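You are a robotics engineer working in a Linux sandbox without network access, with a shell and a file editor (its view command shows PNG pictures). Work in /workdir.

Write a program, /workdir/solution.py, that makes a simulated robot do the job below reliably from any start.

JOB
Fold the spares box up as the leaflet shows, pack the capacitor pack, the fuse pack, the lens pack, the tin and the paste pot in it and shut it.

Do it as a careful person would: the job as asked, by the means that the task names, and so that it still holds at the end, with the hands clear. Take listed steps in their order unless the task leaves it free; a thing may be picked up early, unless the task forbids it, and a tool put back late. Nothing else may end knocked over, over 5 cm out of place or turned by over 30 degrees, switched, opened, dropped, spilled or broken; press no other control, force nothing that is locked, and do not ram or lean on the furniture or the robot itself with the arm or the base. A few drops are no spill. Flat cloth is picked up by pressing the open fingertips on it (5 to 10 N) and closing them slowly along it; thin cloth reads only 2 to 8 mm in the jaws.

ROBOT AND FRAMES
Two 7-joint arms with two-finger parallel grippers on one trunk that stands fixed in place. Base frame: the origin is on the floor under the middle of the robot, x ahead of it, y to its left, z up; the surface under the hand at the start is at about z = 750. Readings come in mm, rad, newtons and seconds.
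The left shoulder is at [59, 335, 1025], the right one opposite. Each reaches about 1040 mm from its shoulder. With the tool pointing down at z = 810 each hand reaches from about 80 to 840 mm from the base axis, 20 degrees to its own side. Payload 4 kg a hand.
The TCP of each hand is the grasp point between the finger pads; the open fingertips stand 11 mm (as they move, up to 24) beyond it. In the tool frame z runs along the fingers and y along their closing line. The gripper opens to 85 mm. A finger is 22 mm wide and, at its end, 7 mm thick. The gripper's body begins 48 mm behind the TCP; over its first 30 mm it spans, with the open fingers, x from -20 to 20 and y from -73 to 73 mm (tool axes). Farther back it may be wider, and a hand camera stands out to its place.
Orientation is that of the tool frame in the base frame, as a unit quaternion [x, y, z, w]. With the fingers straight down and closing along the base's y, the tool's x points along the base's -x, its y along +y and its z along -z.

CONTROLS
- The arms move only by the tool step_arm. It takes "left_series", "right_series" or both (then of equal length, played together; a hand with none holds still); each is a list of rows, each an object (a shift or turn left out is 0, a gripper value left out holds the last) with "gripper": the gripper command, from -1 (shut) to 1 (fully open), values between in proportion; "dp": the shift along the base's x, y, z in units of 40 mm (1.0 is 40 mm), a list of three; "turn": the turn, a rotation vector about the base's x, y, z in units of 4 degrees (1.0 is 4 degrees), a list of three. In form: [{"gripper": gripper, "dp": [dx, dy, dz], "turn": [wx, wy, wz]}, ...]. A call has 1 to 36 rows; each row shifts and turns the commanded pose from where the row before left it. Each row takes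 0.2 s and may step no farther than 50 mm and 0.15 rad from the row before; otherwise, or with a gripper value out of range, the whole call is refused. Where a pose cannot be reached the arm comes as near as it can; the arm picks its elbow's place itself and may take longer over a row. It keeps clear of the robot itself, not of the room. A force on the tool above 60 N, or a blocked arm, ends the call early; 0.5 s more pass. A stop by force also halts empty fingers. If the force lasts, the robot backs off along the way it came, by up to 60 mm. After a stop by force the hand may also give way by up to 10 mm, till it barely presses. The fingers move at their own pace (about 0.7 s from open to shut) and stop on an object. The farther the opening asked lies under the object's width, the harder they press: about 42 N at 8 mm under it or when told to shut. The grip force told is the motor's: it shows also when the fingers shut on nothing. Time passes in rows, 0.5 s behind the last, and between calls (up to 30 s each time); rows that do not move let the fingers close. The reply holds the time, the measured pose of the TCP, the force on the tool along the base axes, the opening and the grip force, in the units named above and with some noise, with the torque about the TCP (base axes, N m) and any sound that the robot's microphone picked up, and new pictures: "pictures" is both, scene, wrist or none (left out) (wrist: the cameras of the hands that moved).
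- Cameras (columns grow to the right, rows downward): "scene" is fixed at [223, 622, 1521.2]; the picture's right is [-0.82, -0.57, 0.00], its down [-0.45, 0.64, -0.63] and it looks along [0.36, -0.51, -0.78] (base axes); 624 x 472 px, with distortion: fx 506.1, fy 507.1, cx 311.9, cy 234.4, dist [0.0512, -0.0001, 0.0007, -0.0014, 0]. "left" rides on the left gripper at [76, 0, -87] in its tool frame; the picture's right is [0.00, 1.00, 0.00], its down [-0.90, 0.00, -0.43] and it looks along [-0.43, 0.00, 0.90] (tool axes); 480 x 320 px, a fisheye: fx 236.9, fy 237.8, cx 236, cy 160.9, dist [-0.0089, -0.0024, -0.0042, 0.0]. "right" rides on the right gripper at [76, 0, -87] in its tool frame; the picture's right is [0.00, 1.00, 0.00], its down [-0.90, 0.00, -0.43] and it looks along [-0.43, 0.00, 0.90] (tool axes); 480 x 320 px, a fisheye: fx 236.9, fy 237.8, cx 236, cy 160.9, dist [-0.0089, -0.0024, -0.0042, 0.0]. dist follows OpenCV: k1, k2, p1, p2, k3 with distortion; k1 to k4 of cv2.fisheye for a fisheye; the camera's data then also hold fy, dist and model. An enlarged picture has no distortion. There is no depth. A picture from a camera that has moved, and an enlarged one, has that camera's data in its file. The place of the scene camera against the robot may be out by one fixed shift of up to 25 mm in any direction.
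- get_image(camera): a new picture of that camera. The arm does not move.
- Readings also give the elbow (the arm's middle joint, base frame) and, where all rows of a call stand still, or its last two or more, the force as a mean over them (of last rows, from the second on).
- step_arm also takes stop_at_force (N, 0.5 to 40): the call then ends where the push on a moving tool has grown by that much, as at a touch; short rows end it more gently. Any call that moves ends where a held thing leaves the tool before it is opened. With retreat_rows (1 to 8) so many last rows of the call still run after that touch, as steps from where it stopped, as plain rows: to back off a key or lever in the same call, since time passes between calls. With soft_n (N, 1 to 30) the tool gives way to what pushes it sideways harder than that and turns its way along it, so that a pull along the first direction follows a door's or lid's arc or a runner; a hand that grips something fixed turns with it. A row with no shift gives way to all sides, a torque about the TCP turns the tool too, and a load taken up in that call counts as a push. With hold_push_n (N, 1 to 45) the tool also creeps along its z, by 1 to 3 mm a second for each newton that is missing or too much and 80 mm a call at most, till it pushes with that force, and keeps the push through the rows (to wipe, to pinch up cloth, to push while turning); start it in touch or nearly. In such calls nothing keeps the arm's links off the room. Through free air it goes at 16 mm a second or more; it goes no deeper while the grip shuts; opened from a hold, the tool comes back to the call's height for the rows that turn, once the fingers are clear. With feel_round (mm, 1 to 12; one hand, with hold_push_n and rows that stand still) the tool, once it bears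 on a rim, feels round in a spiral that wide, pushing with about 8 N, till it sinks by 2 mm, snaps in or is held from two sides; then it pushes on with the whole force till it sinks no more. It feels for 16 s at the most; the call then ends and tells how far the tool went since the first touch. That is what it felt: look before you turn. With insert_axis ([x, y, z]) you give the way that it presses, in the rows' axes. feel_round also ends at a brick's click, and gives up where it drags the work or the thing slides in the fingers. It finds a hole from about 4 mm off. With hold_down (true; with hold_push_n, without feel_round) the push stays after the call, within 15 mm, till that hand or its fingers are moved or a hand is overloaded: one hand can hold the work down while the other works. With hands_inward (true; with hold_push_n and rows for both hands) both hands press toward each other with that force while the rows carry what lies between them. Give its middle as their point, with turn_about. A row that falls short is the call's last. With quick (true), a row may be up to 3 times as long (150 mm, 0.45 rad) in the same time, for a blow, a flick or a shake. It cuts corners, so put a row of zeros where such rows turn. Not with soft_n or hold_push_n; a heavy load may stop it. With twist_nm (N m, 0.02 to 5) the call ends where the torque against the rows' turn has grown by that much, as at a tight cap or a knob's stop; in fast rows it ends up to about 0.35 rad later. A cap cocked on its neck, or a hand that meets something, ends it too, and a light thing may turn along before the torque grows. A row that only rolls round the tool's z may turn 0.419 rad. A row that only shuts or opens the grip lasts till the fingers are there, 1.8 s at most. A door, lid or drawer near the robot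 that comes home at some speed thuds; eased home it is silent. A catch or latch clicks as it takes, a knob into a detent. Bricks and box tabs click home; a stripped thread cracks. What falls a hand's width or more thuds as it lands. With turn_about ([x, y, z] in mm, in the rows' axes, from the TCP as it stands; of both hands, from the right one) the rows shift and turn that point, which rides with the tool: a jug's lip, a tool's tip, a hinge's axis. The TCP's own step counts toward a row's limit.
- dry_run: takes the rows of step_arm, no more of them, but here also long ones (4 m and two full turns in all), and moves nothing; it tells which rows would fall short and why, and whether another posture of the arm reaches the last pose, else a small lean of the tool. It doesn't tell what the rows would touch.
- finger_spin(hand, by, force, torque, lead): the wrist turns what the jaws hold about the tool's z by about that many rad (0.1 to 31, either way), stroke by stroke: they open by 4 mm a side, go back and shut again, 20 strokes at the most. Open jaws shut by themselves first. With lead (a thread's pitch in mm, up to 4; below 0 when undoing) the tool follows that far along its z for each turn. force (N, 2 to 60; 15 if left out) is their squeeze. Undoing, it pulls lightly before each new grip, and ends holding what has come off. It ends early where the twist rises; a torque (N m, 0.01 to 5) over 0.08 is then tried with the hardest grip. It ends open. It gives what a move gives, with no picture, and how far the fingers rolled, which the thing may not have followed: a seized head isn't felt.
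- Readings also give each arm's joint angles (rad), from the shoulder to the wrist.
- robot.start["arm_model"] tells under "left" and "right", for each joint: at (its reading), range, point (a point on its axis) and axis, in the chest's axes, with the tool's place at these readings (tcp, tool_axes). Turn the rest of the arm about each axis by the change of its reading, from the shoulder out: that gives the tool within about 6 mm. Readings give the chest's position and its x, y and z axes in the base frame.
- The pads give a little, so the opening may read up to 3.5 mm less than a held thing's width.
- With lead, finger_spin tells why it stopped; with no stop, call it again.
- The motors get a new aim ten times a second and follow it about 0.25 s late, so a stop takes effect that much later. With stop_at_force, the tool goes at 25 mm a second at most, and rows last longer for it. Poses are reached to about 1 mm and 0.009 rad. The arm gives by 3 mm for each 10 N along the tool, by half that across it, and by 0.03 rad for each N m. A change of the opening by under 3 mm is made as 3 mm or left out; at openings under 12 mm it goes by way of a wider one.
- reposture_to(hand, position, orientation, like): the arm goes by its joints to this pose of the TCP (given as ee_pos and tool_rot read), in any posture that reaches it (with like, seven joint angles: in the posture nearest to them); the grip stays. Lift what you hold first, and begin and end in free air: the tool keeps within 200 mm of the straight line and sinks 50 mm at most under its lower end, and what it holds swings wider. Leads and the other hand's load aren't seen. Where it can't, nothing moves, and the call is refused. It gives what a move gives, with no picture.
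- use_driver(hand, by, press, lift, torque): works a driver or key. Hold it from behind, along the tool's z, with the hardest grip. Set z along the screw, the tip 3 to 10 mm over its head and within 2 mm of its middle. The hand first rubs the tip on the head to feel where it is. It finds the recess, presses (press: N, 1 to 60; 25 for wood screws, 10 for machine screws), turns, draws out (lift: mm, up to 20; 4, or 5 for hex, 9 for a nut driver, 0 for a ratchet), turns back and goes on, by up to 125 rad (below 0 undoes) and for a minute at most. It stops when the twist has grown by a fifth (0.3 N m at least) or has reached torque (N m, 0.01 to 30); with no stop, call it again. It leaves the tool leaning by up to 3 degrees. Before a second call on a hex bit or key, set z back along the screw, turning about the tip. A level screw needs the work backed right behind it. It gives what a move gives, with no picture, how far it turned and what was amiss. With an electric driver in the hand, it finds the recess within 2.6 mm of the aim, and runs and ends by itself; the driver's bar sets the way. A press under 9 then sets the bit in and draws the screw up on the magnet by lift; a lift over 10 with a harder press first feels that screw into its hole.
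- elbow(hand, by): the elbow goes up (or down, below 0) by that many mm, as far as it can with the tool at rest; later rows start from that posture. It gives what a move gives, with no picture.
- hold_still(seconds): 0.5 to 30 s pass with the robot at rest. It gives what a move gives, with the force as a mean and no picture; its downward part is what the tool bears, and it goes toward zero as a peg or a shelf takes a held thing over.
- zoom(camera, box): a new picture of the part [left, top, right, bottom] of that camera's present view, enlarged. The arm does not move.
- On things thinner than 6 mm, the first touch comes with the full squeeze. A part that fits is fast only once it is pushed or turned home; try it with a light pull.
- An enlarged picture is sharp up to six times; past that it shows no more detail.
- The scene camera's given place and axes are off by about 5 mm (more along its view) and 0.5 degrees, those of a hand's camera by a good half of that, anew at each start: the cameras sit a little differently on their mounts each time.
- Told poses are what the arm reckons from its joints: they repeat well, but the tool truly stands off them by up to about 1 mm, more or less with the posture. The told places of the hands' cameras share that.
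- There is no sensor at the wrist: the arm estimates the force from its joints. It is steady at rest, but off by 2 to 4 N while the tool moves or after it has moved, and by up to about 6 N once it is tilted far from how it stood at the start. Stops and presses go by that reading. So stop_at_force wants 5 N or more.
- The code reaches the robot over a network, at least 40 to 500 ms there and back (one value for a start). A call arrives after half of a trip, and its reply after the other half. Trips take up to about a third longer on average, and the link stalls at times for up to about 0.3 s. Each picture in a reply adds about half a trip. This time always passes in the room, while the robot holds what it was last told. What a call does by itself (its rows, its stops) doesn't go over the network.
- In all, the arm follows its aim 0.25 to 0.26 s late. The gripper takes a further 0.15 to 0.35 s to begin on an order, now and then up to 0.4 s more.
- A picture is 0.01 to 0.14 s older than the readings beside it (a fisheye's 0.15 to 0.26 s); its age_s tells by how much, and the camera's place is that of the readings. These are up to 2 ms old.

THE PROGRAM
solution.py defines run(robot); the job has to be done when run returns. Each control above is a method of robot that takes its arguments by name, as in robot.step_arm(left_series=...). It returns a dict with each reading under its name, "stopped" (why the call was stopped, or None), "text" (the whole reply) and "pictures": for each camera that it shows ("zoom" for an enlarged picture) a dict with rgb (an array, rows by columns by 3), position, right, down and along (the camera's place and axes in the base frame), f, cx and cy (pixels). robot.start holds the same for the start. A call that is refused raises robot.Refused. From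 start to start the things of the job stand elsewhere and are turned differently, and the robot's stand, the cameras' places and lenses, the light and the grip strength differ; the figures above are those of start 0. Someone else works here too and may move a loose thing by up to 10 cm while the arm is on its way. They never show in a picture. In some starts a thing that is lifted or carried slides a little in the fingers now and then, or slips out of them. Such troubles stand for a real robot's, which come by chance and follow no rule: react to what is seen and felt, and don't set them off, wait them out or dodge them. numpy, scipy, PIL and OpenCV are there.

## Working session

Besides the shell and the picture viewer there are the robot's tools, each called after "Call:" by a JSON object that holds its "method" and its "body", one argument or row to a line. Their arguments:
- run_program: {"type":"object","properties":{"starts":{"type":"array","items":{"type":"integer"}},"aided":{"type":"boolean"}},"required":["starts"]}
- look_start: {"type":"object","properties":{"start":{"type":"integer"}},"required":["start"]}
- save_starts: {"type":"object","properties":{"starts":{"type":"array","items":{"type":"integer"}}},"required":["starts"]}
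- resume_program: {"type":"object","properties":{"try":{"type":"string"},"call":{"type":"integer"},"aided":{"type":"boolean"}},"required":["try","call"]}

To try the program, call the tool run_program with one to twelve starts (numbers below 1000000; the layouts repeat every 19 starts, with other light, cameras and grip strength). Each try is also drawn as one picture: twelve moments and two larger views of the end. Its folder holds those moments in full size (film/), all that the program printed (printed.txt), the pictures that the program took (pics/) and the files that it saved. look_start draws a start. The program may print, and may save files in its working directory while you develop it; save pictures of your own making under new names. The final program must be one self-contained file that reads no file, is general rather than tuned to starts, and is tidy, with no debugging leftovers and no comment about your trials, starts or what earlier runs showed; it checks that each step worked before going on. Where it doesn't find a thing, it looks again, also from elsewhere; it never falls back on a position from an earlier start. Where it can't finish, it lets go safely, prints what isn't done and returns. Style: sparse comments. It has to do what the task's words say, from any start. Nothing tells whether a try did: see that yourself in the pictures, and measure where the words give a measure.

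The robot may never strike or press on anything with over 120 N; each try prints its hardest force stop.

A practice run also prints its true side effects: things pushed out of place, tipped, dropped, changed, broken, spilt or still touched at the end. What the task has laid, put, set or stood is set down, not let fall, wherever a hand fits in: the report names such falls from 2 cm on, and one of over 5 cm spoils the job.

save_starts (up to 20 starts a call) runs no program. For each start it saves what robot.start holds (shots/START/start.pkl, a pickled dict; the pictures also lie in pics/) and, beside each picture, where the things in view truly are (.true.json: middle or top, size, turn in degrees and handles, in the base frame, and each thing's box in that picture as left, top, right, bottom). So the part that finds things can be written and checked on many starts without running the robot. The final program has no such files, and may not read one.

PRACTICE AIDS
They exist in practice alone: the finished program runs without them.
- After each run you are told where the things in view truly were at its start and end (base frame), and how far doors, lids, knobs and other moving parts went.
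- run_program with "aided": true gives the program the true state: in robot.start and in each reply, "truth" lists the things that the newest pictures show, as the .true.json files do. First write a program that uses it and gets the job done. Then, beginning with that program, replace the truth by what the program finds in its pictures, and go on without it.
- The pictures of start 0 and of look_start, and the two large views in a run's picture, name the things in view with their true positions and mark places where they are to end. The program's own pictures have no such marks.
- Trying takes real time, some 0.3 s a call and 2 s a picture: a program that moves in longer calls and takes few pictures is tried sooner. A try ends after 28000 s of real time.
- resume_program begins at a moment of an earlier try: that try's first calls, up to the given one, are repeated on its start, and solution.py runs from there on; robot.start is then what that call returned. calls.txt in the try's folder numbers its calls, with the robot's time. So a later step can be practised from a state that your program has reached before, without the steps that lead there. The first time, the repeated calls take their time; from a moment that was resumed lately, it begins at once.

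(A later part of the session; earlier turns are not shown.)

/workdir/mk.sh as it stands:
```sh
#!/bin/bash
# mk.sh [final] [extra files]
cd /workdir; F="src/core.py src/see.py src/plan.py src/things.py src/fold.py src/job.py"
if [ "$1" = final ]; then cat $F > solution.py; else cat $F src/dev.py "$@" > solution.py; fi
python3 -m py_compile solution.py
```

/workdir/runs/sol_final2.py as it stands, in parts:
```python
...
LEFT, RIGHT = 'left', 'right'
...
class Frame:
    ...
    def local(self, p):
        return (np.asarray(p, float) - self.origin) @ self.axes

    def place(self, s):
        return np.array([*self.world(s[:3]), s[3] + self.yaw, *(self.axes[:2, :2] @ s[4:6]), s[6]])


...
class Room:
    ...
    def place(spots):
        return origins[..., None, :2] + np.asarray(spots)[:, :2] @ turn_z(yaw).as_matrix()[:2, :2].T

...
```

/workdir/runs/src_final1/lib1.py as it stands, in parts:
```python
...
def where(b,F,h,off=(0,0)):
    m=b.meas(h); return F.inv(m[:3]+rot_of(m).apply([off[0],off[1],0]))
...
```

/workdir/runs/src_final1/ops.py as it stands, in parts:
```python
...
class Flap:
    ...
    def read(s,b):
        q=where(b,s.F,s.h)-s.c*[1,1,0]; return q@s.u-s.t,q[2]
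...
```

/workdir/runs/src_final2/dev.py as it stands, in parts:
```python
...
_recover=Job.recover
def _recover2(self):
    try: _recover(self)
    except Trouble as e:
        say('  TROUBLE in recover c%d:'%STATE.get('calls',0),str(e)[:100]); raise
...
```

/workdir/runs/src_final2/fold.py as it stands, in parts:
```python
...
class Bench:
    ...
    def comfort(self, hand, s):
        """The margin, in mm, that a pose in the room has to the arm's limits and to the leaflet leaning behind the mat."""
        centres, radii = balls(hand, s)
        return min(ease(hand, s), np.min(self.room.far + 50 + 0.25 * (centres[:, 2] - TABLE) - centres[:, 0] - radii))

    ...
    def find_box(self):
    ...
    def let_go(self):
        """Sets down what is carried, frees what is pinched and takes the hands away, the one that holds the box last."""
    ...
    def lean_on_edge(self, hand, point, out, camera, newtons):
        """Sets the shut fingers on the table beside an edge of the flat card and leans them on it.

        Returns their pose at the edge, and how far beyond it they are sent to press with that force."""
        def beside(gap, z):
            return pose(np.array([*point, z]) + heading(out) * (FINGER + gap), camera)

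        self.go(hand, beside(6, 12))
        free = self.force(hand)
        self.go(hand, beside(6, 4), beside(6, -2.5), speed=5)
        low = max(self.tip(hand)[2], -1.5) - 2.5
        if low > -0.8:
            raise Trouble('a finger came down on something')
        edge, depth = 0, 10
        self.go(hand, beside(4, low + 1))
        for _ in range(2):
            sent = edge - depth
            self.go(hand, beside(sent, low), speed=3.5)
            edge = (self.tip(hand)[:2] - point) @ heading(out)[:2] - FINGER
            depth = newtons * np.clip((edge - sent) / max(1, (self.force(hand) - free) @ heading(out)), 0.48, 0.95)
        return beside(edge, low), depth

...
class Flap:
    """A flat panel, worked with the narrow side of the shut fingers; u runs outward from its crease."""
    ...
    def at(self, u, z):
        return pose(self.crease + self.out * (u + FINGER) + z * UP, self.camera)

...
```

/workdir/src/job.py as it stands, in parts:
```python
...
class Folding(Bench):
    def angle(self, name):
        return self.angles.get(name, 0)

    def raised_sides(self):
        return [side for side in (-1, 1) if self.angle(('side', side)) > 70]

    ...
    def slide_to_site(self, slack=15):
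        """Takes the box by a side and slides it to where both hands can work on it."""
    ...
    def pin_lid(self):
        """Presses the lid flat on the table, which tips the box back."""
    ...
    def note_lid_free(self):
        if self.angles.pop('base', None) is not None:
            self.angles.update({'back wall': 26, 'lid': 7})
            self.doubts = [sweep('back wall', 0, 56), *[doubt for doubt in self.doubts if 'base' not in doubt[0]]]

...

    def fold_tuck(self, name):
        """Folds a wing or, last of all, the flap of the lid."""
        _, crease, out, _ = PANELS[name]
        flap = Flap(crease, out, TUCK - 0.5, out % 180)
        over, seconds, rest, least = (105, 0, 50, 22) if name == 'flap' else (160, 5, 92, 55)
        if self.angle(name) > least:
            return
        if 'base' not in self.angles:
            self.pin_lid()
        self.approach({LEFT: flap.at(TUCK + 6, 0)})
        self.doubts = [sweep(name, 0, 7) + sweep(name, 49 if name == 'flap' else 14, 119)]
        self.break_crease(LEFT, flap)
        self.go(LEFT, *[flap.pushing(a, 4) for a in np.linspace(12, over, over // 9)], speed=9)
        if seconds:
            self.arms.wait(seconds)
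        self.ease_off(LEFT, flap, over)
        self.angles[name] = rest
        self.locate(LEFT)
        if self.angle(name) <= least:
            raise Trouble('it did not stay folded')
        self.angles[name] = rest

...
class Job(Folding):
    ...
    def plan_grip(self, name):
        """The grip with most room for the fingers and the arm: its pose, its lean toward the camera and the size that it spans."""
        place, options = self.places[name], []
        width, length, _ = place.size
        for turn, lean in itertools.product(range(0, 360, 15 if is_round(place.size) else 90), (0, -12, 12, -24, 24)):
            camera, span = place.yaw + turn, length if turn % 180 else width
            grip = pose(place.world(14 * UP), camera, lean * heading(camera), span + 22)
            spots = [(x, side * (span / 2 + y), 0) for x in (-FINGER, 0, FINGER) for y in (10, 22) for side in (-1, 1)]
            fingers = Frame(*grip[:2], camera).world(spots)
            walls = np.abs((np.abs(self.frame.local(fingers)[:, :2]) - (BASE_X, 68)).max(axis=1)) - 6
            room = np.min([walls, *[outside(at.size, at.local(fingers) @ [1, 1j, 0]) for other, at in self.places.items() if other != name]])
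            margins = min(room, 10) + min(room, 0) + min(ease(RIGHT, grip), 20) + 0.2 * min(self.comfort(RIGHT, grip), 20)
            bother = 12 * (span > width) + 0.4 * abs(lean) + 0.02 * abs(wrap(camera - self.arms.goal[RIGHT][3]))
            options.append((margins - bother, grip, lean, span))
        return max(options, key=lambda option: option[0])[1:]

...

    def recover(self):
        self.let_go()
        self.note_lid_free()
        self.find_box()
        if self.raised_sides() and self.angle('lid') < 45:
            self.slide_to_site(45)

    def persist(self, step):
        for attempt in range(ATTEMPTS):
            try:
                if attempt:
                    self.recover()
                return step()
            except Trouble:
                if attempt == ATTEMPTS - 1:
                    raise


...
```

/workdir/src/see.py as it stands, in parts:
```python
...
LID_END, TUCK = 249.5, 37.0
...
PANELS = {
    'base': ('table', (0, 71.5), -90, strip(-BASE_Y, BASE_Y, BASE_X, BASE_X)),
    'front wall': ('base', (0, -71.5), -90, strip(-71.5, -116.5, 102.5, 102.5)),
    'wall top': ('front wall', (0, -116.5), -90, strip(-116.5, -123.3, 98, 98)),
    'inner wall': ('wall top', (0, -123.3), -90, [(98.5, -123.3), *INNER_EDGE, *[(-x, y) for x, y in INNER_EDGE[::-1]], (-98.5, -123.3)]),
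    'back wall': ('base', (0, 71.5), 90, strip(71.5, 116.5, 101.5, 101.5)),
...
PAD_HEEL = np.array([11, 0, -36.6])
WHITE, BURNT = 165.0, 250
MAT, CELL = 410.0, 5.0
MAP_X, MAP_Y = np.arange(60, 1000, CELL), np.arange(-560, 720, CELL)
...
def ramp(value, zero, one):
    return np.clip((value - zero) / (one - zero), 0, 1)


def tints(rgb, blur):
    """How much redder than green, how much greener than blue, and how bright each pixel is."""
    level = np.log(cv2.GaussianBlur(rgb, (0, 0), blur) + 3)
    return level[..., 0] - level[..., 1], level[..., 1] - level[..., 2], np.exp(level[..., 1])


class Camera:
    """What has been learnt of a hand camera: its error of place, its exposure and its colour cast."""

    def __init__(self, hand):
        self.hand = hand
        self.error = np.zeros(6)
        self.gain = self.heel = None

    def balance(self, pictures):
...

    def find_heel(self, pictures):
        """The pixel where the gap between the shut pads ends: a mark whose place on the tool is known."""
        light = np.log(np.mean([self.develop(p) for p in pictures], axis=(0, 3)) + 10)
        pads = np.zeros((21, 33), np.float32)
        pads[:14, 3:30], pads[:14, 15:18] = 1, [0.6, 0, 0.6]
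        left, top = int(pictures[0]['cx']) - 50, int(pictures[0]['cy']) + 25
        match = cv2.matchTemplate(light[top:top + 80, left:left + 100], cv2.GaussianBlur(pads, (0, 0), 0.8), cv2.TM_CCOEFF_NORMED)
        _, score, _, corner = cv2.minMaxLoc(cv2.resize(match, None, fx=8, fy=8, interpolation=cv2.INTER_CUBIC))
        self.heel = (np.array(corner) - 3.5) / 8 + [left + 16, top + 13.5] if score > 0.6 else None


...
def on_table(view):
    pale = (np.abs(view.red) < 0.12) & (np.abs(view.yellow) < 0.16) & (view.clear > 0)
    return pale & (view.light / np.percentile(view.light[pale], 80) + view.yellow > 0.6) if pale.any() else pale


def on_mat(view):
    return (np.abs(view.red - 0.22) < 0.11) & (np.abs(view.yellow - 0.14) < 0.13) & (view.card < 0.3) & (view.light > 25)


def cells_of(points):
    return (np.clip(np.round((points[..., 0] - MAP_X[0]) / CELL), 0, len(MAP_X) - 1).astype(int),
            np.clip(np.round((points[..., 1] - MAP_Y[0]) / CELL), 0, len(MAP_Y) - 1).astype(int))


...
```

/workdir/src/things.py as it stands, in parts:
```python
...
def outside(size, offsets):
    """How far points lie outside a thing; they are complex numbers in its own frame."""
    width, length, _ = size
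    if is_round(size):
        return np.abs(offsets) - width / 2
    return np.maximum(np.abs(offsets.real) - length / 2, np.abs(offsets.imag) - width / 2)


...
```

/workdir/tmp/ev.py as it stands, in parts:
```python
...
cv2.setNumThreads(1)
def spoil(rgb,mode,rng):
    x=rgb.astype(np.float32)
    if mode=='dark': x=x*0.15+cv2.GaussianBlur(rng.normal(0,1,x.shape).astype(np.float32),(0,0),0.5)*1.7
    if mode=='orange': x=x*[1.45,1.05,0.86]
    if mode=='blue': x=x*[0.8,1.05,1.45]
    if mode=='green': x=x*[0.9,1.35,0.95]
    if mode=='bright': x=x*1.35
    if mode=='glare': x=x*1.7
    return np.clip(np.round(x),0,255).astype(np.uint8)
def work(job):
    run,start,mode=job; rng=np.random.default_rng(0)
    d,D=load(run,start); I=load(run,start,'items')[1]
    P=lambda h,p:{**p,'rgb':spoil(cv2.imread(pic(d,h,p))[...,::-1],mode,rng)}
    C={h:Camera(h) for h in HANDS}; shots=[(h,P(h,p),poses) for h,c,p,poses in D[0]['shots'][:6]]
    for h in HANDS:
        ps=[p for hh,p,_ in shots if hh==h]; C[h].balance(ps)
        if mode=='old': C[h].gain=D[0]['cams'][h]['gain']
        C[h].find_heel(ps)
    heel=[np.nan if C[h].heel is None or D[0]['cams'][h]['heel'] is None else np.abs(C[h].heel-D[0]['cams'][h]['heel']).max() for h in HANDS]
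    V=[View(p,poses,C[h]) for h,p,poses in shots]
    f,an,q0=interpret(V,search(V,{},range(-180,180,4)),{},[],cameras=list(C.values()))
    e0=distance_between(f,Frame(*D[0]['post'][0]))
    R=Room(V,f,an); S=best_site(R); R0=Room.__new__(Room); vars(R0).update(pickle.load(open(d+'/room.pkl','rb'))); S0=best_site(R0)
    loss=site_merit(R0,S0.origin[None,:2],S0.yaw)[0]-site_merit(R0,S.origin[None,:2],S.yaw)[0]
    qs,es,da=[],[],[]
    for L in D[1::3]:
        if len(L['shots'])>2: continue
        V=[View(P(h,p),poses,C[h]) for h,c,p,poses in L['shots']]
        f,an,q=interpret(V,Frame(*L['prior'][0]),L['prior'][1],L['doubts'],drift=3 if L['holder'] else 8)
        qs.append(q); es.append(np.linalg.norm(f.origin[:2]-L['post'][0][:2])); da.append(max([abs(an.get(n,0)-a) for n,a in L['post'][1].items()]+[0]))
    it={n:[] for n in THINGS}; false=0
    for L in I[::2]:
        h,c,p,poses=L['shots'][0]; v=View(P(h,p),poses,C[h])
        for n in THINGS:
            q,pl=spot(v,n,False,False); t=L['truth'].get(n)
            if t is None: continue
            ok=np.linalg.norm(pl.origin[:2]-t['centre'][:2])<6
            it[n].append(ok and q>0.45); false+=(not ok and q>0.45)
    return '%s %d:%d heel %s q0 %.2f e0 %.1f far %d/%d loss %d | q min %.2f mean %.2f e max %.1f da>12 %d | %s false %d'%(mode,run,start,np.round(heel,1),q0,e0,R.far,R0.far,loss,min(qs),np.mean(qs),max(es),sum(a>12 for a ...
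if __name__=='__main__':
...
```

```bash
cd /workdir && python3 - <<'E'
s=open('src/see.py').read()
a=s.index('class Camera:'); b=s.index('    def find_heel')
s=s[:a]+'''def to_linear(level):
    level = np.float32(level) / 255
    return np.where(level < 0.04, level / 12.92, ((level + 0.055) / 1.055) ** 2.4)


def to_level(linear):
    return 255 * np.where(linear < 0.0031, 12.92 * linear, 1.055 * linear ** (1 / 2.4) - 0.055).astype(np.float32)


class Camera:
    """What has been learnt of a hand camera: its error of place, its exposure and its colour cast."""

    def __init__(self, hand):
        self.hand = hand
        self.error = np.zeros(6)
        self.gain = self.heel = None

    def balance(self, pictures):
        """Makes the table, the least yellow of the bright surfaces, a set grey."""
        raw = np.vstack([p['rgb'] for p in pictures])
        linear = to_linear(raw)
        red, yellow, light = tints(to_level(linear * WHITE / np.percentile(linear, 90)), 1.5)
        lit = (light > 0.5 * np.percentile(light, 95)) & (cv2.dilate(raw.max(axis=2), np.ones((3, 3))) < BURNT)
        pale = lit & (yellow <= np.percentile(yellow[lit], 20))
        for _ in range(3):
            pale = lit & (np.abs(red - np.median(red[pale])) < 0.2) & (np.abs(yellow - np.median(yellow[pale])) < 0.17)
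        self.gain = WHITE / to_linear(raw[pale].mean(axis=0))

    def develop(self, picture):
        """The balanced picture, smoothed if it is dark and so grainy, with a guess at the channels that are burnt out."""
        linear = to_linear(picture['rgb']) * self.gain
        rgb = to_level(cv2.GaussianBlur(linear, (0, 0), 0.8) if self.gain.min() > 5 else linear)
        red, green, blue = np.moveaxis(rgb + 1, 2, 0)
        guess = np.dstack([green * np.sqrt(green / blue), np.cbrt(red * red * blue), green])
        return np.where(picture['rgb'] < BURNT, rgb, np.clip(guess, rgb, 1.3 * rgb))

'''+s[b:]
s=s.replace("WHITE, BURNT = 165.0, 250\n","WHITE, BURNT = 0.38, 250\n")
open('src/see.py','w').write(s)
s=open('tmp/ev.py').read()
a=s.index('def spoil'); b=s.index('def work')
s=s[:a]+'''def spoil(rgb,mode,rng):
    if mode=='same': return rgb
    k=dict(dark=1/41,darker=1/70,dim=1/8,orange=[2.2,1.1,.72],blue=[.62,1.1,2.2],green=[.8,1.9,.9],bright=2,glare=3)[mode]
    x=to_level(to_linear(rgb)*np.float32(k))
    if mode[0]=='d': x=x+cv2.GaussianBlur(rng.normal(0,1,x.shape).astype(np.float32),(0,0),0.5)*1.7
    return np.clip(np.round(x),0,255).astype(np.uint8)
'''+s[b:]
open('tmp/ev.py','w').write(s)
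E
time OMP_NUM_THREADS=1 OPENBLAS_NUM_THREADS=1 python3 tmp/ev.py 160,162,165 same,dark,darker,dim,orange,blue,bright,glare
```

```text
same 66:160 heel [0. 0.] q0 0.99 e0 0.0 far 740/740 loss 1 | q min 0.61 mean 0.90 e max 1.8 da>12 0 | 4/9 5/9 4/9 5/9 5/9 false 0
dark 66:160 heel [0.2 0.1] q0 0.94 e0 0.5 far 995/740 loss 92 | q min 0.72 mean 0.85 e max 5.8 da>12 0 | 4/9 5/9 4/9 5/9 4/9 false 3
darker 66:160 heel [0.2 0.1] q0 0.94 e0 0.5 far 995/740 loss 104 | q min 0.65 mean 0.81 e max 5.4 da>12 0 | 4/9 5/9 4/9 5/9 4/9 false 3
dim 66:160 heel [0.2 0.1] q0 0.99 e0 0.3 far 740/740 loss 0 | q min 0.66 mean 0.88 e max 2.2 da>12 0 | 4/9 5/9 4/9 5/9 4/9 false 1
orange 66:160 heel [0. 0.] q0 0.99 e0 0.0 far 740/740 loss 0 | q min 0.64 mean 0.88 e max 1.5 da>12 0 | 4/9 5/9 4/9 5/9 5/9 false 0
blue 66:160 heel [0. 0.] q0 1.00 e0 0.0 far 740/740 loss 1 | q min 0.61 mean 0.88 e max 1.9 da>12 0 | 4/9 5/9 4/9 5/9 5/9 false 0
bright 66:160 heel [0. 0.] q0 0.99 e0 0.1 far 740/740 loss 0 | q min 0.61 mean 0.88 e max 1.8 da>12 0 | 4/9 5/9 4/9 5/9 5/9 false 0
glare 66:160 heel [0. 0.] q0 0.68 e0 0.8 far 740/740 loss 109 | q min 0.35 mean 0.74 e max 8.0 da>12 0 | 3/9 5/9 4/9 4/9 5/9 false 0
same 66:162 heel [0.  0.1] q0 0.96 e0 0.2 far 790/790 loss 4 | q min 0.70 mean 0.91 e max 1.5 da>12 0 | 5/10 6/10 3/10 7/10 5/10 false 1
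dark 66:162 heel [0.2 0.5] q0 0.93 e0 0.3 far 675/790 loss 3 | q min 0.70 mean 0.82 e max 2.4 da>12 0 | 5/10 6/10 3/10 7/10 4/10 false 3
darker 66:162 heel [0.2 0.5] q0 0.93 e0 0.2 far 995/790 loss 18 | q min 0.68 mean 0.81 e max 2.9 da>12 0 | 5/10 6/10 3/10 7/10 4/10 false 5
dim 66:162 heel [0.2 0.2] q0 0.96 e0 0.3 far 790/790 loss 0 | q min 0.68 mean 0.88 e max 1.6 da>12 0 | 5/10 6/10 3/10 7/10 4/10 false 2
orange 66:162 heel [0. 0.] q0 0.96 e0 0.2 far 790/790 loss 4 | q min 0.75 mean 0.92 e max 1.7 da>12 0 | 5/10 6/10 3/10 7/10 4/10 false 1
blue 66:162 heel [0. 0.] q0 0.70 e0 1.0 far 790/790 loss 17 | q min 0.68 mean 0.82 e max 2.0 da>12 0 | 5/10 6/10 3/10 7/10 4/10 false 2
bright 66:162 heel [0. 0.] q0 0.97 e0 0.2 far 790/790 loss 4 | q min 0.72 mean 0.92 e max 1.7 da>12 0 | 5/10 6/10 3/10 7/10 5/10 false 1
glare 66:162 heel [0.1 0. ] q0 0.46 e0 2.4 far 790/790 loss 54 | q min 0.01 mean 0.51 e max 7.0 da>12 1 | 3/10 6/10 3/10 7/10 4/10 false 2
same 66:165 heel [0. 0.] q0 0.98 e0 0.0 far 645/645 loss 0 | q min 0.50 mean 0.90 e max 1.5 da>12 0 | 4/9 6/9 4/9 5/9 7/9 false 0
dark 66:165 heel [0.2 0.2] q0 0.95 e0 0.5 far 995/645 loss 115 | q min 0.69 mean 0.82 e max 5.2 da>12 0 | 4/9 6/9 4/9 5/9 7/9 false 0
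darker 66:165 heel [0.1 0.1] q0 0.93 e0 0.5 far 995/645 loss 63 | q min 0.71 mean 0.81 e max 13.0 da>12 0 | 4/9 6/9 4/9 5/9 7/9 false 0
dim 66:165 heel [0.1 0.1] q0 0.97 e0 0.5 far 640/645 loss 0 | q min 0.56 mean 0.89 e max 8.1 da>12 0 | 4/9 6/9 4/9 5/9 7/9 false 0
orange 66:165 heel [0.  0.1] q0 0.98 e0 0.0 far 640/645 loss 0 | q min 0.51 mean 0.90 e max 8.8 da>12 0 | 4/9 6/9 4/9 5/9 7/9 false 0
blue 66:165 heel [0. 0.] q0 0.98 e0 0.0 far 640/645 loss 0 | q min 0.61 mean 0.92 e max 3.5 da>12 0 | 4/9 6/9 4/9 5/9 7/9 false 0
bright 66:165 heel [0.  0.1] q0 0.98 e0 0.0 far 640/645 loss 0 | q min 0.47 mean 0.90 e max 10.6 da>12 0 | 4/9 6/9 4/9 5/9 7/9 false 0
glare 66:165 heel [0.  0.1] q0 0.71 e0 0.4 far 640/645 loss 19 | q min 0.27 mean 0.74 e max 5.2 da>12 1 | 4/9 6/9 4/9 5/9 6/9 false 0
real	2m9.191s
user	3m58.870s
sys	0m13.013s
```

```bash
cd /workdir && python3 - <<'E'
s=open('src/see.py').read()
s=s.replace("""        linear = to_linear(picture['rgb']) * self.gain
        rgb = to_level(cv2.GaussianBlur(linear, (0, 0), 0.8) if self.gain.min() > 5 else linear)
""","""        rgb = to_level(to_linear(picture['rgb']) * self.gain)
        if self.gain.min() > 5:
            rgb = cv2.bilateralFilter(rgb, 11, 45, 3)
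""")
open('src/see.py','w').write(s)
E
cat > tmp/cls.py <<'E'
exec(open('/workdir/tmp/ev.py').read().split("def work")[0])
from types import SimpleNamespace as NS
def fake(rgb,C,blur=1.0):
    v=NS(); v.rgb=C.develop({'rgb':rgb}); v.red,v.yellow,v.light=tints(v.rgb,blur)
    v.card=(ramp(v.yellow - 0.7 * v.red, 0.04, 0.11) * ramp(v.red, 0.03, 0.08) * ramp(v.red, 0.45, 0.35)* ramp(v.yellow, 0.95, 0.75) * ramp(v.light, 20, 35)); v.clear=np.ones(v.red.shape)
    return v
def show(v): return np.uint8(np.dstack([on_table(v)*255,v.card*255,on_mat(v)*255]))
ps=[{'rgb':cv2.imread(f'runs/067_start514/pics/{n}_left.png')[...,::-1]} for n in ('006','012','019')]
C=Camera('left'); C.balance(ps); print(C.gain); V=[fake(p['rgb'],C) for p in ps]
rows=[np.hstack([np.uint8(v.rgb.clip(0,255)[...,::-1]) for v in V]),np.hstack([show(v) for v in V])]
rng=np.random.default_rng(0)
ps=[{'rgb':spoil(cv2.imread(f)[...,::-1],'dark',rng)} for f in sorted(glob.glob('runs/066_start160/pics/*_left.png'))[1:4]]
C=Camera('left'); C.balance(ps); print(C.gain); V=[fake(p['rgb'],C) for p in ps]
rows.append(np.hstack([show(v) for v in V]))
for im in (cv2.imread('runs/067_start514/pics/012_left.png')[100:150,120:180].astype(float),ps[1]['rgb'][100:150,120:180].astype(float)):
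    d=im-cv2.GaussianBlur(im,(0,0),4); print(d.std((0,1)),(d[...,0]-d[...,1]).std(),cv2.GaussianBlur(d[...,0]-d[...,1],(0,0),1.2).std())
cv2.imwrite('tmp/a.png',np.vstack(rows))
E
python3 tmp/cls.py
```

```text
[34.5 38.8 44.8]
[32.2 38.4 48.4]
[1. 1. 1.] 0.7486684496023269 0.2540241681306982
[2.9 2.8 2.6] 1.5528903734052957 0.47902424499938906
```

View /workdir/tmp/a.png

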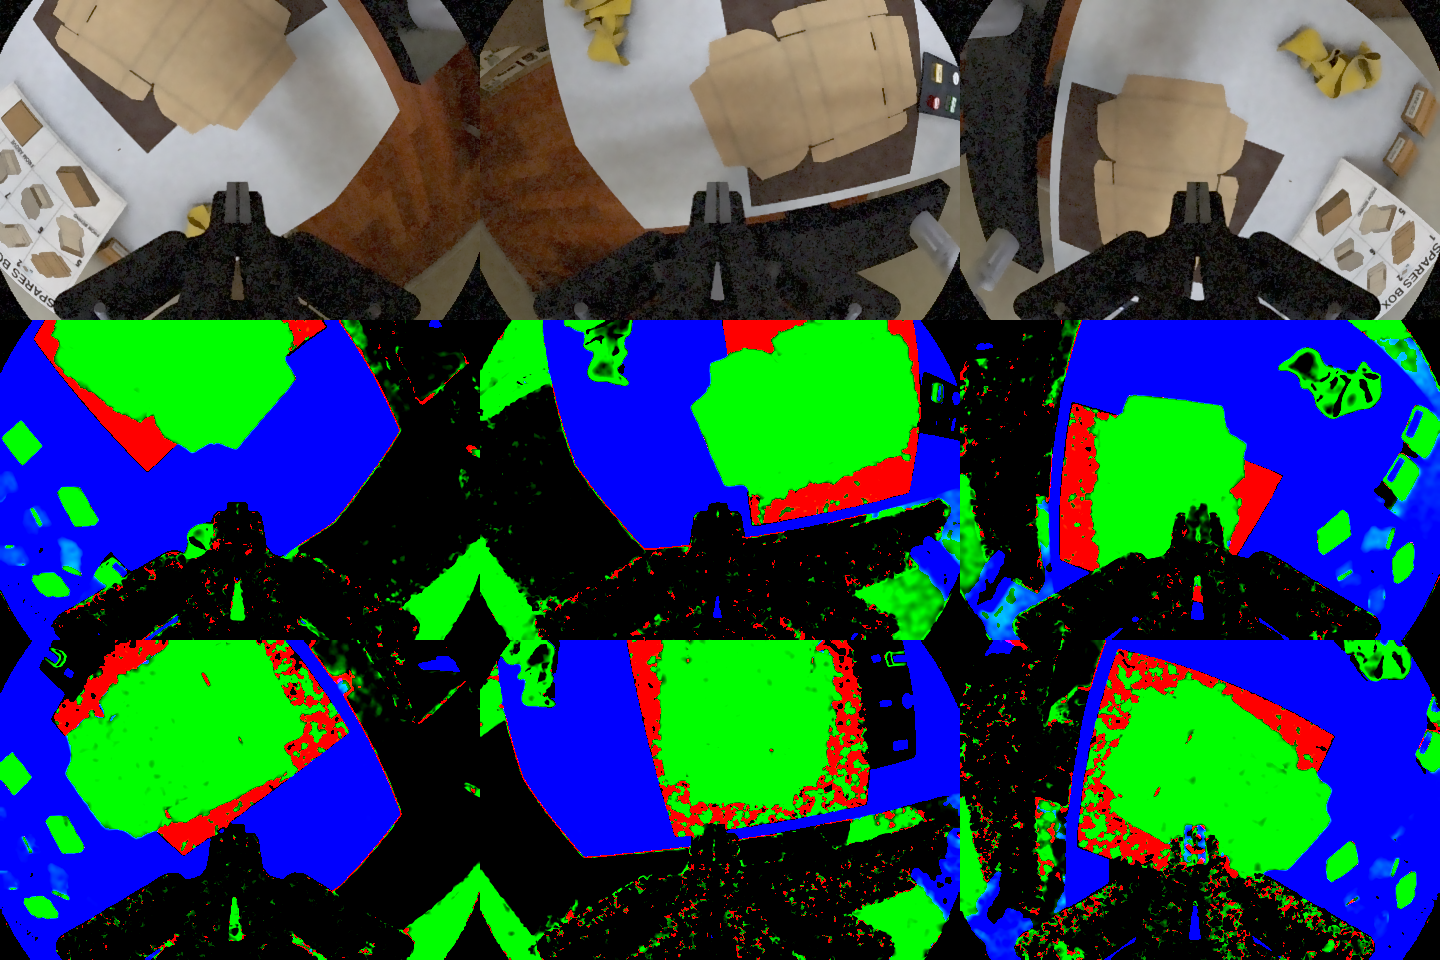

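```bash
cd /workdir && python3 - <<'E'
s=open('src/see.py').read()
s=s.rstrip('\n')+'''

    def enter(self, point):
        """Takes a thing that was felt at the point into the maps."""
        away = np.hypot(MAP_X[:, None] - point[0], MAP_Y - point[1]) - 25
        self.free, self.gap = np.minimum(self.free, away), np.minimum(self.gap, away)
'''
open('src/see.py','w').write(s)
s=open('src/fold.py').read()
s=s.replace("""        if low > -0.8:
""","""        if low > -0.8:
            self.room.enter(self.arms.goal[hand])
""")
open('src/fold.py','w').write(s)
s=open('src/job.py').read()
s=s.replace('''        _, crease, out, _ = PANELS[name]
        flap = Flap(crease, out, TUCK - 0.5, out % 180)
        over, seconds, rest, least = (105, 0, 50, 22) if name == 'flap' else (160, 5, 92, 55)
        if self.angle(name) > least:
            return
        if 'base' not in self.angles:
            self.pin_lid()
''','''        _, (x, y), out, _ = PANELS[name]
        over, seconds, rest, least, shifts = (105, 0, 50, 22, (0, -50, 50)) if name == 'flap' else (160, 5, 92, 55, (0,))
        if self.angle(name) > least:
            return
        if 'base' not in self.angles:
            self.pin_lid()
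        flap = max((Flap((x + shift, y), out, TUCK - 0.5, out % 180) for shift in shifts), key=self.room_beside)
''')
s=s.replace('''    def fold_tuck(self, name):''','''    def room_beside(self, flap):
        s = self.frame.place(flap.at(flap.length + 6, 0))
        return min(self.room.free[cells_of(s)], self.comfort(LEFT, s) + 20, 35)

    def fold_tuck(self, name):''')
s=s.replace('''    def recover(self):
        self.let_go()
        self.note_lid_free()
        self.find_box()
        if self.raised_sides() and self.angle('lid') < 45:
            self.slide_to_site(45)
''','''    def recover(self, slack):
        self.let_go()
        self.note_lid_free()
        self.find_box()
        if self.raised_sides() and self.angle('lid') < 45:
            self.slide_to_site(slack)
''')
s=s.replace("                    self.recover()\n","                    self.recover(45 if attempt == 1 else 25)\n")
s=s.replace('''            room = np.min([walls, *[outside(at.size, at.local(fingers) @ [1, 1j, 0]) for other, at in self.places.items() if other != name]])
''','''            others = [outside(at.size, at.local(fingers) @ [1, 1j, 0]) for other, at in self.places.items() if other != name]
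            room = np.min([walls, *others])
''')
open('src/job.py','w').write(s)
s=open('src/dev.py').read()
s=s.replace("def _recover2(self):\n    try: _recover(self)","def _recover2(self,*a):\n    try: _recover(self,*a)")
open('src/dev.py','w').write(s)
s=open('tmp/ev.py').read()
s=s.replace("x=x+cv2.GaussianBlur(rng.normal(0,1,x.shape).astype(np.float32),(0,0),0.5)*1.7","x=x+cv2.GaussianBlur((rng.normal(0,.55,x.shape)+rng.normal(0,1.2,x.shape[:2])[...,None]).astype(np.float32),(0,0),0.5)")
s=s.replace("max(es),sum","max(es),int(np.argmax(es)),sum").replace("e max %.1f da","e max %.1f@%d da")
open('tmp/ev.py','w').write(s)
E
./mk.sh && cat tmp/mock.py | head -40; time OMP_NUM_THREADS=1 OPENBLAS_NUM_THREADS=1 python3 tmp/ev.py 160,162,165,163 same,dark,darker,dim
```

```text
import sys,os,json,glob,pickle
os.makedirs('/workdir/tmp/m',exist_ok=True); os.chdir('/workdir/tmp/m'); sys.path.insert(0,'/workdir')
import solution as S, numpy as np, cv2
from scipy.spatial.transform import Rotation as R
class Mock:
    def __init__(s,start):
        s.start=start; s.r={k:v for k,v in start.items() if k!='pictures'}; s.r['text']=''; s.r['stopped']=None
    def step_arm(s,**k):
        s.r=dict(s.r)
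        for h in S.HANDS:
            rows=k.get(h+'_series',[])
            for row in rows:
                assert np.linalg.norm(row['dp'])*40<=50 and np.linalg.norm(row['turn'])*4<=8.59,row
                s.r[h+'_ee_pos']=np.array(s.r[h+'_ee_pos'])+40*np.array(row['dp'])
                s.r[h+'_tool_rot']=(R.from_rotvec(np.radians(4*np.array(row['turn'])))*R.from_quat(s.r[h+'_tool_rot'])).as_quat()
                s.r[h+'_grip_width']=max(getattr(s,'w',1.0) if h=='right' else 1.0,(row['gripper']+1)*42.5)
            if rows: n=len(rows)
        s.r['time']+=0.2*n+0.8; return s.r
    class Refused(Exception): pass
    def elbow(s,hand,by): return s.r
    def hold_still(s,seconds): s.r['time']+=seconds; return s.r
PACK,CARRY=S.Job.pack,S.Job.carry_in
def setup(n):
    T={}
    for f in glob.glob(f'/workdir/shots/{n}/pics/*.true.json'):
        for t in json.load(open(f))['things']: T[t['name']]=t
    rooms=sorted(f for f in glob.glob('/workdir/runs/*/room.pkl') if int(f.split('start')[1].split('/')[0])%19==n)
    def find(self):
        self.arms.clicks=2; b=T['spares box']; self.frame=S.Frame(*b['centre'][:2],b['yaw'])
        self.arms.look=lambda h:({},{}); S.Camera.balance=S.Camera.find_heel=lambda *a:None; S.View=lambda *a:None; self.survey()
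        d=pickle.load(open(rooms[-1],'rb')) if rooms else {}
        self.room=S.Room.__new__(S.Room)
        if d.get('gap') is not None: vars(self.room).update(d); return
        X,Y=np.meshgrid(S.MAP_X,S.MAP_Y,indexing='ij'); self.room.far=700
        self.room.gap=np.minimum(730-X,np.min([np.hypot(X-T[k]['centre'][0],Y-T[k]['centre'][1])-45 for k in S.THINGS],axis=0)); self.room.free=np.minimum(X-260,self.room.gap)
    packed=set()
    def notice(self,views):
        for k in S.THINGS: self.places[k]=S.Place(*self.frame.world((*S.THINGS[k][1],0))[:2],self.frame.yaw+90,S.THINGS[k][0]) if k in packed else S.Place(*T[k]['centre'][:2],T[k]['yaw'],S.THINGS[k][0])
    S.Job.notice=notice
    def pack(self,name):
same 66:160 heel [0. 0.] q0 0.99 e0 0.0 far 740/740 loss 1 | q min 0.61 mean 0.90 e max 1.8@3 da>12 0 | 4/9 5/9 4/9 5/9 5/9 false 0
dark 66:160 heel [0.  0.1] q0 0.96 e0 0.0 far 740/740 loss 4 | q min 0.57 mean 0.83 e max 3.7@13 da>12 0 | 4/9 5/9 4/9 5/9 4/9 false 0
darker 66:160 heel [0.1 0. ] q0 0.89 e0 0.2 far 740/740 loss 16 | q min 0.47 mean 0.77 e max 2.8@11 da>12 0 | 4/9 5/9 4/9 5/9 4/9 false 0
dim 66:160 heel [0. 0.] q0 0.99 e0 0.1 far 740/740 loss 1 | q min 0.59 mean 0.89 e max 1.5@10 da>12 0 | 4/9 5/9 4/9 5/9 4/9 false 0
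same 66:162 heel [0.  0.1] q0 0.96 e0 0.2 far 790/790 loss 4 | q min 0.70 mean 0.91 e max 1.5@8 da>12 0 | 5/10 6/10 3/10 7/10 5/10 false 1
dark 66:162 heel [0.1 0.4] q0 0.95 e0 0.2 far 790/790 loss 4 | q min 0.68 mean 0.83 e max 2.2@11 da>12 0 | 5/10 6/10 3/10 7/10 5/10 false 2
darker 66:162 heel [0.1 0.5] q0 0.92 e0 0.3 far 790/790 loss 4 | q min 0.68 mean 0.81 e max 3.8@11 da>12 0 | 5/10 6/10 3/10 7/10 5/10 false 3
dim 66:162 heel [0.  0.1] q0 0.96 e0 0.2 far 790/790 loss 4 | q min 0.68 mean 0.90 e max 2.0@8 da>12 0 | 5/10 6/10 3/10 7/10 5/10 false 1
same 66:165 heel [0. 0.] q0 0.98 e0 0.0 far 645/645 loss 0 | q min 0.50 mean 0.90 e max 1.5@10 da>12 0 | 4/9 6/9 4/9 5/9 7/9 false 0
dark 66:165 heel [0. 0.] q0 0.96 e0 0.1 far 645/645 loss 0 | q min 0.60 mean 0.83 e max 4.6@10 da>12 0 | 4/9 6/9 4/9 5/9 7/9 false 0
darker 66:165 heel [0.1 0.1] q0 0.87 e0 0.2 far 645/645 loss 19 | q min 0.52 mean 0.76 e max 3.0@10 da>12 0 | 4/9 6/9 4/9 5/9 7/9 false 0
dim 66:165 heel [0. 0.] q0 0.98 e0 0.0 far 645/645 loss 0 | q min 0.48 mean 0.90 e max 2.5@10 da>12 0 | 4/9 6/9 4/9 5/9 7/9 false 0
same 66:163 heel [0. 0.] q0 0.98 e0 0.0 far 690/690 loss 0 | q min 0.70 mean 0.93 e max 1.5@11 da>12 0 | 5/9 5/9 2/9 6/9 6/9 false 0
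dark 66:163 heel [0.1 0.1] q0 0.92 e0 0.1 far 690/690 loss 16 | q min 0.65 mean 0.82 e max 2.4@12 da>12 0 | 5/9 5/9 2/9 6/9 6/9 false 0
darker 66:163 heel [0.1 0.2] q0 0.88 e0 0.3 far 685/690 loss 69 | q min 0.53 mean 0.79 e max 10.8@6 da>12 0 | 5/9 5/9 2/9 6/9 6/9 false 0
dim 66:163 heel [0.  0.1] q0 0.98 e0 0.0 far 690/690 loss 0 | q min 0.68 mean 0.92 e max 2.2@14 da>12 0 | 5/9 5/9 2/9 6/9 6/9 false 0
real	1m25.439s
user	2m35.431s
sys	0m8.235s
```

```bash
cd /workdir; ./mk.sh && python3 tmp/mock.py 2 2>&1 | tail -5
```

```text
== 2 t517 ['[470.  80.] -10']
```

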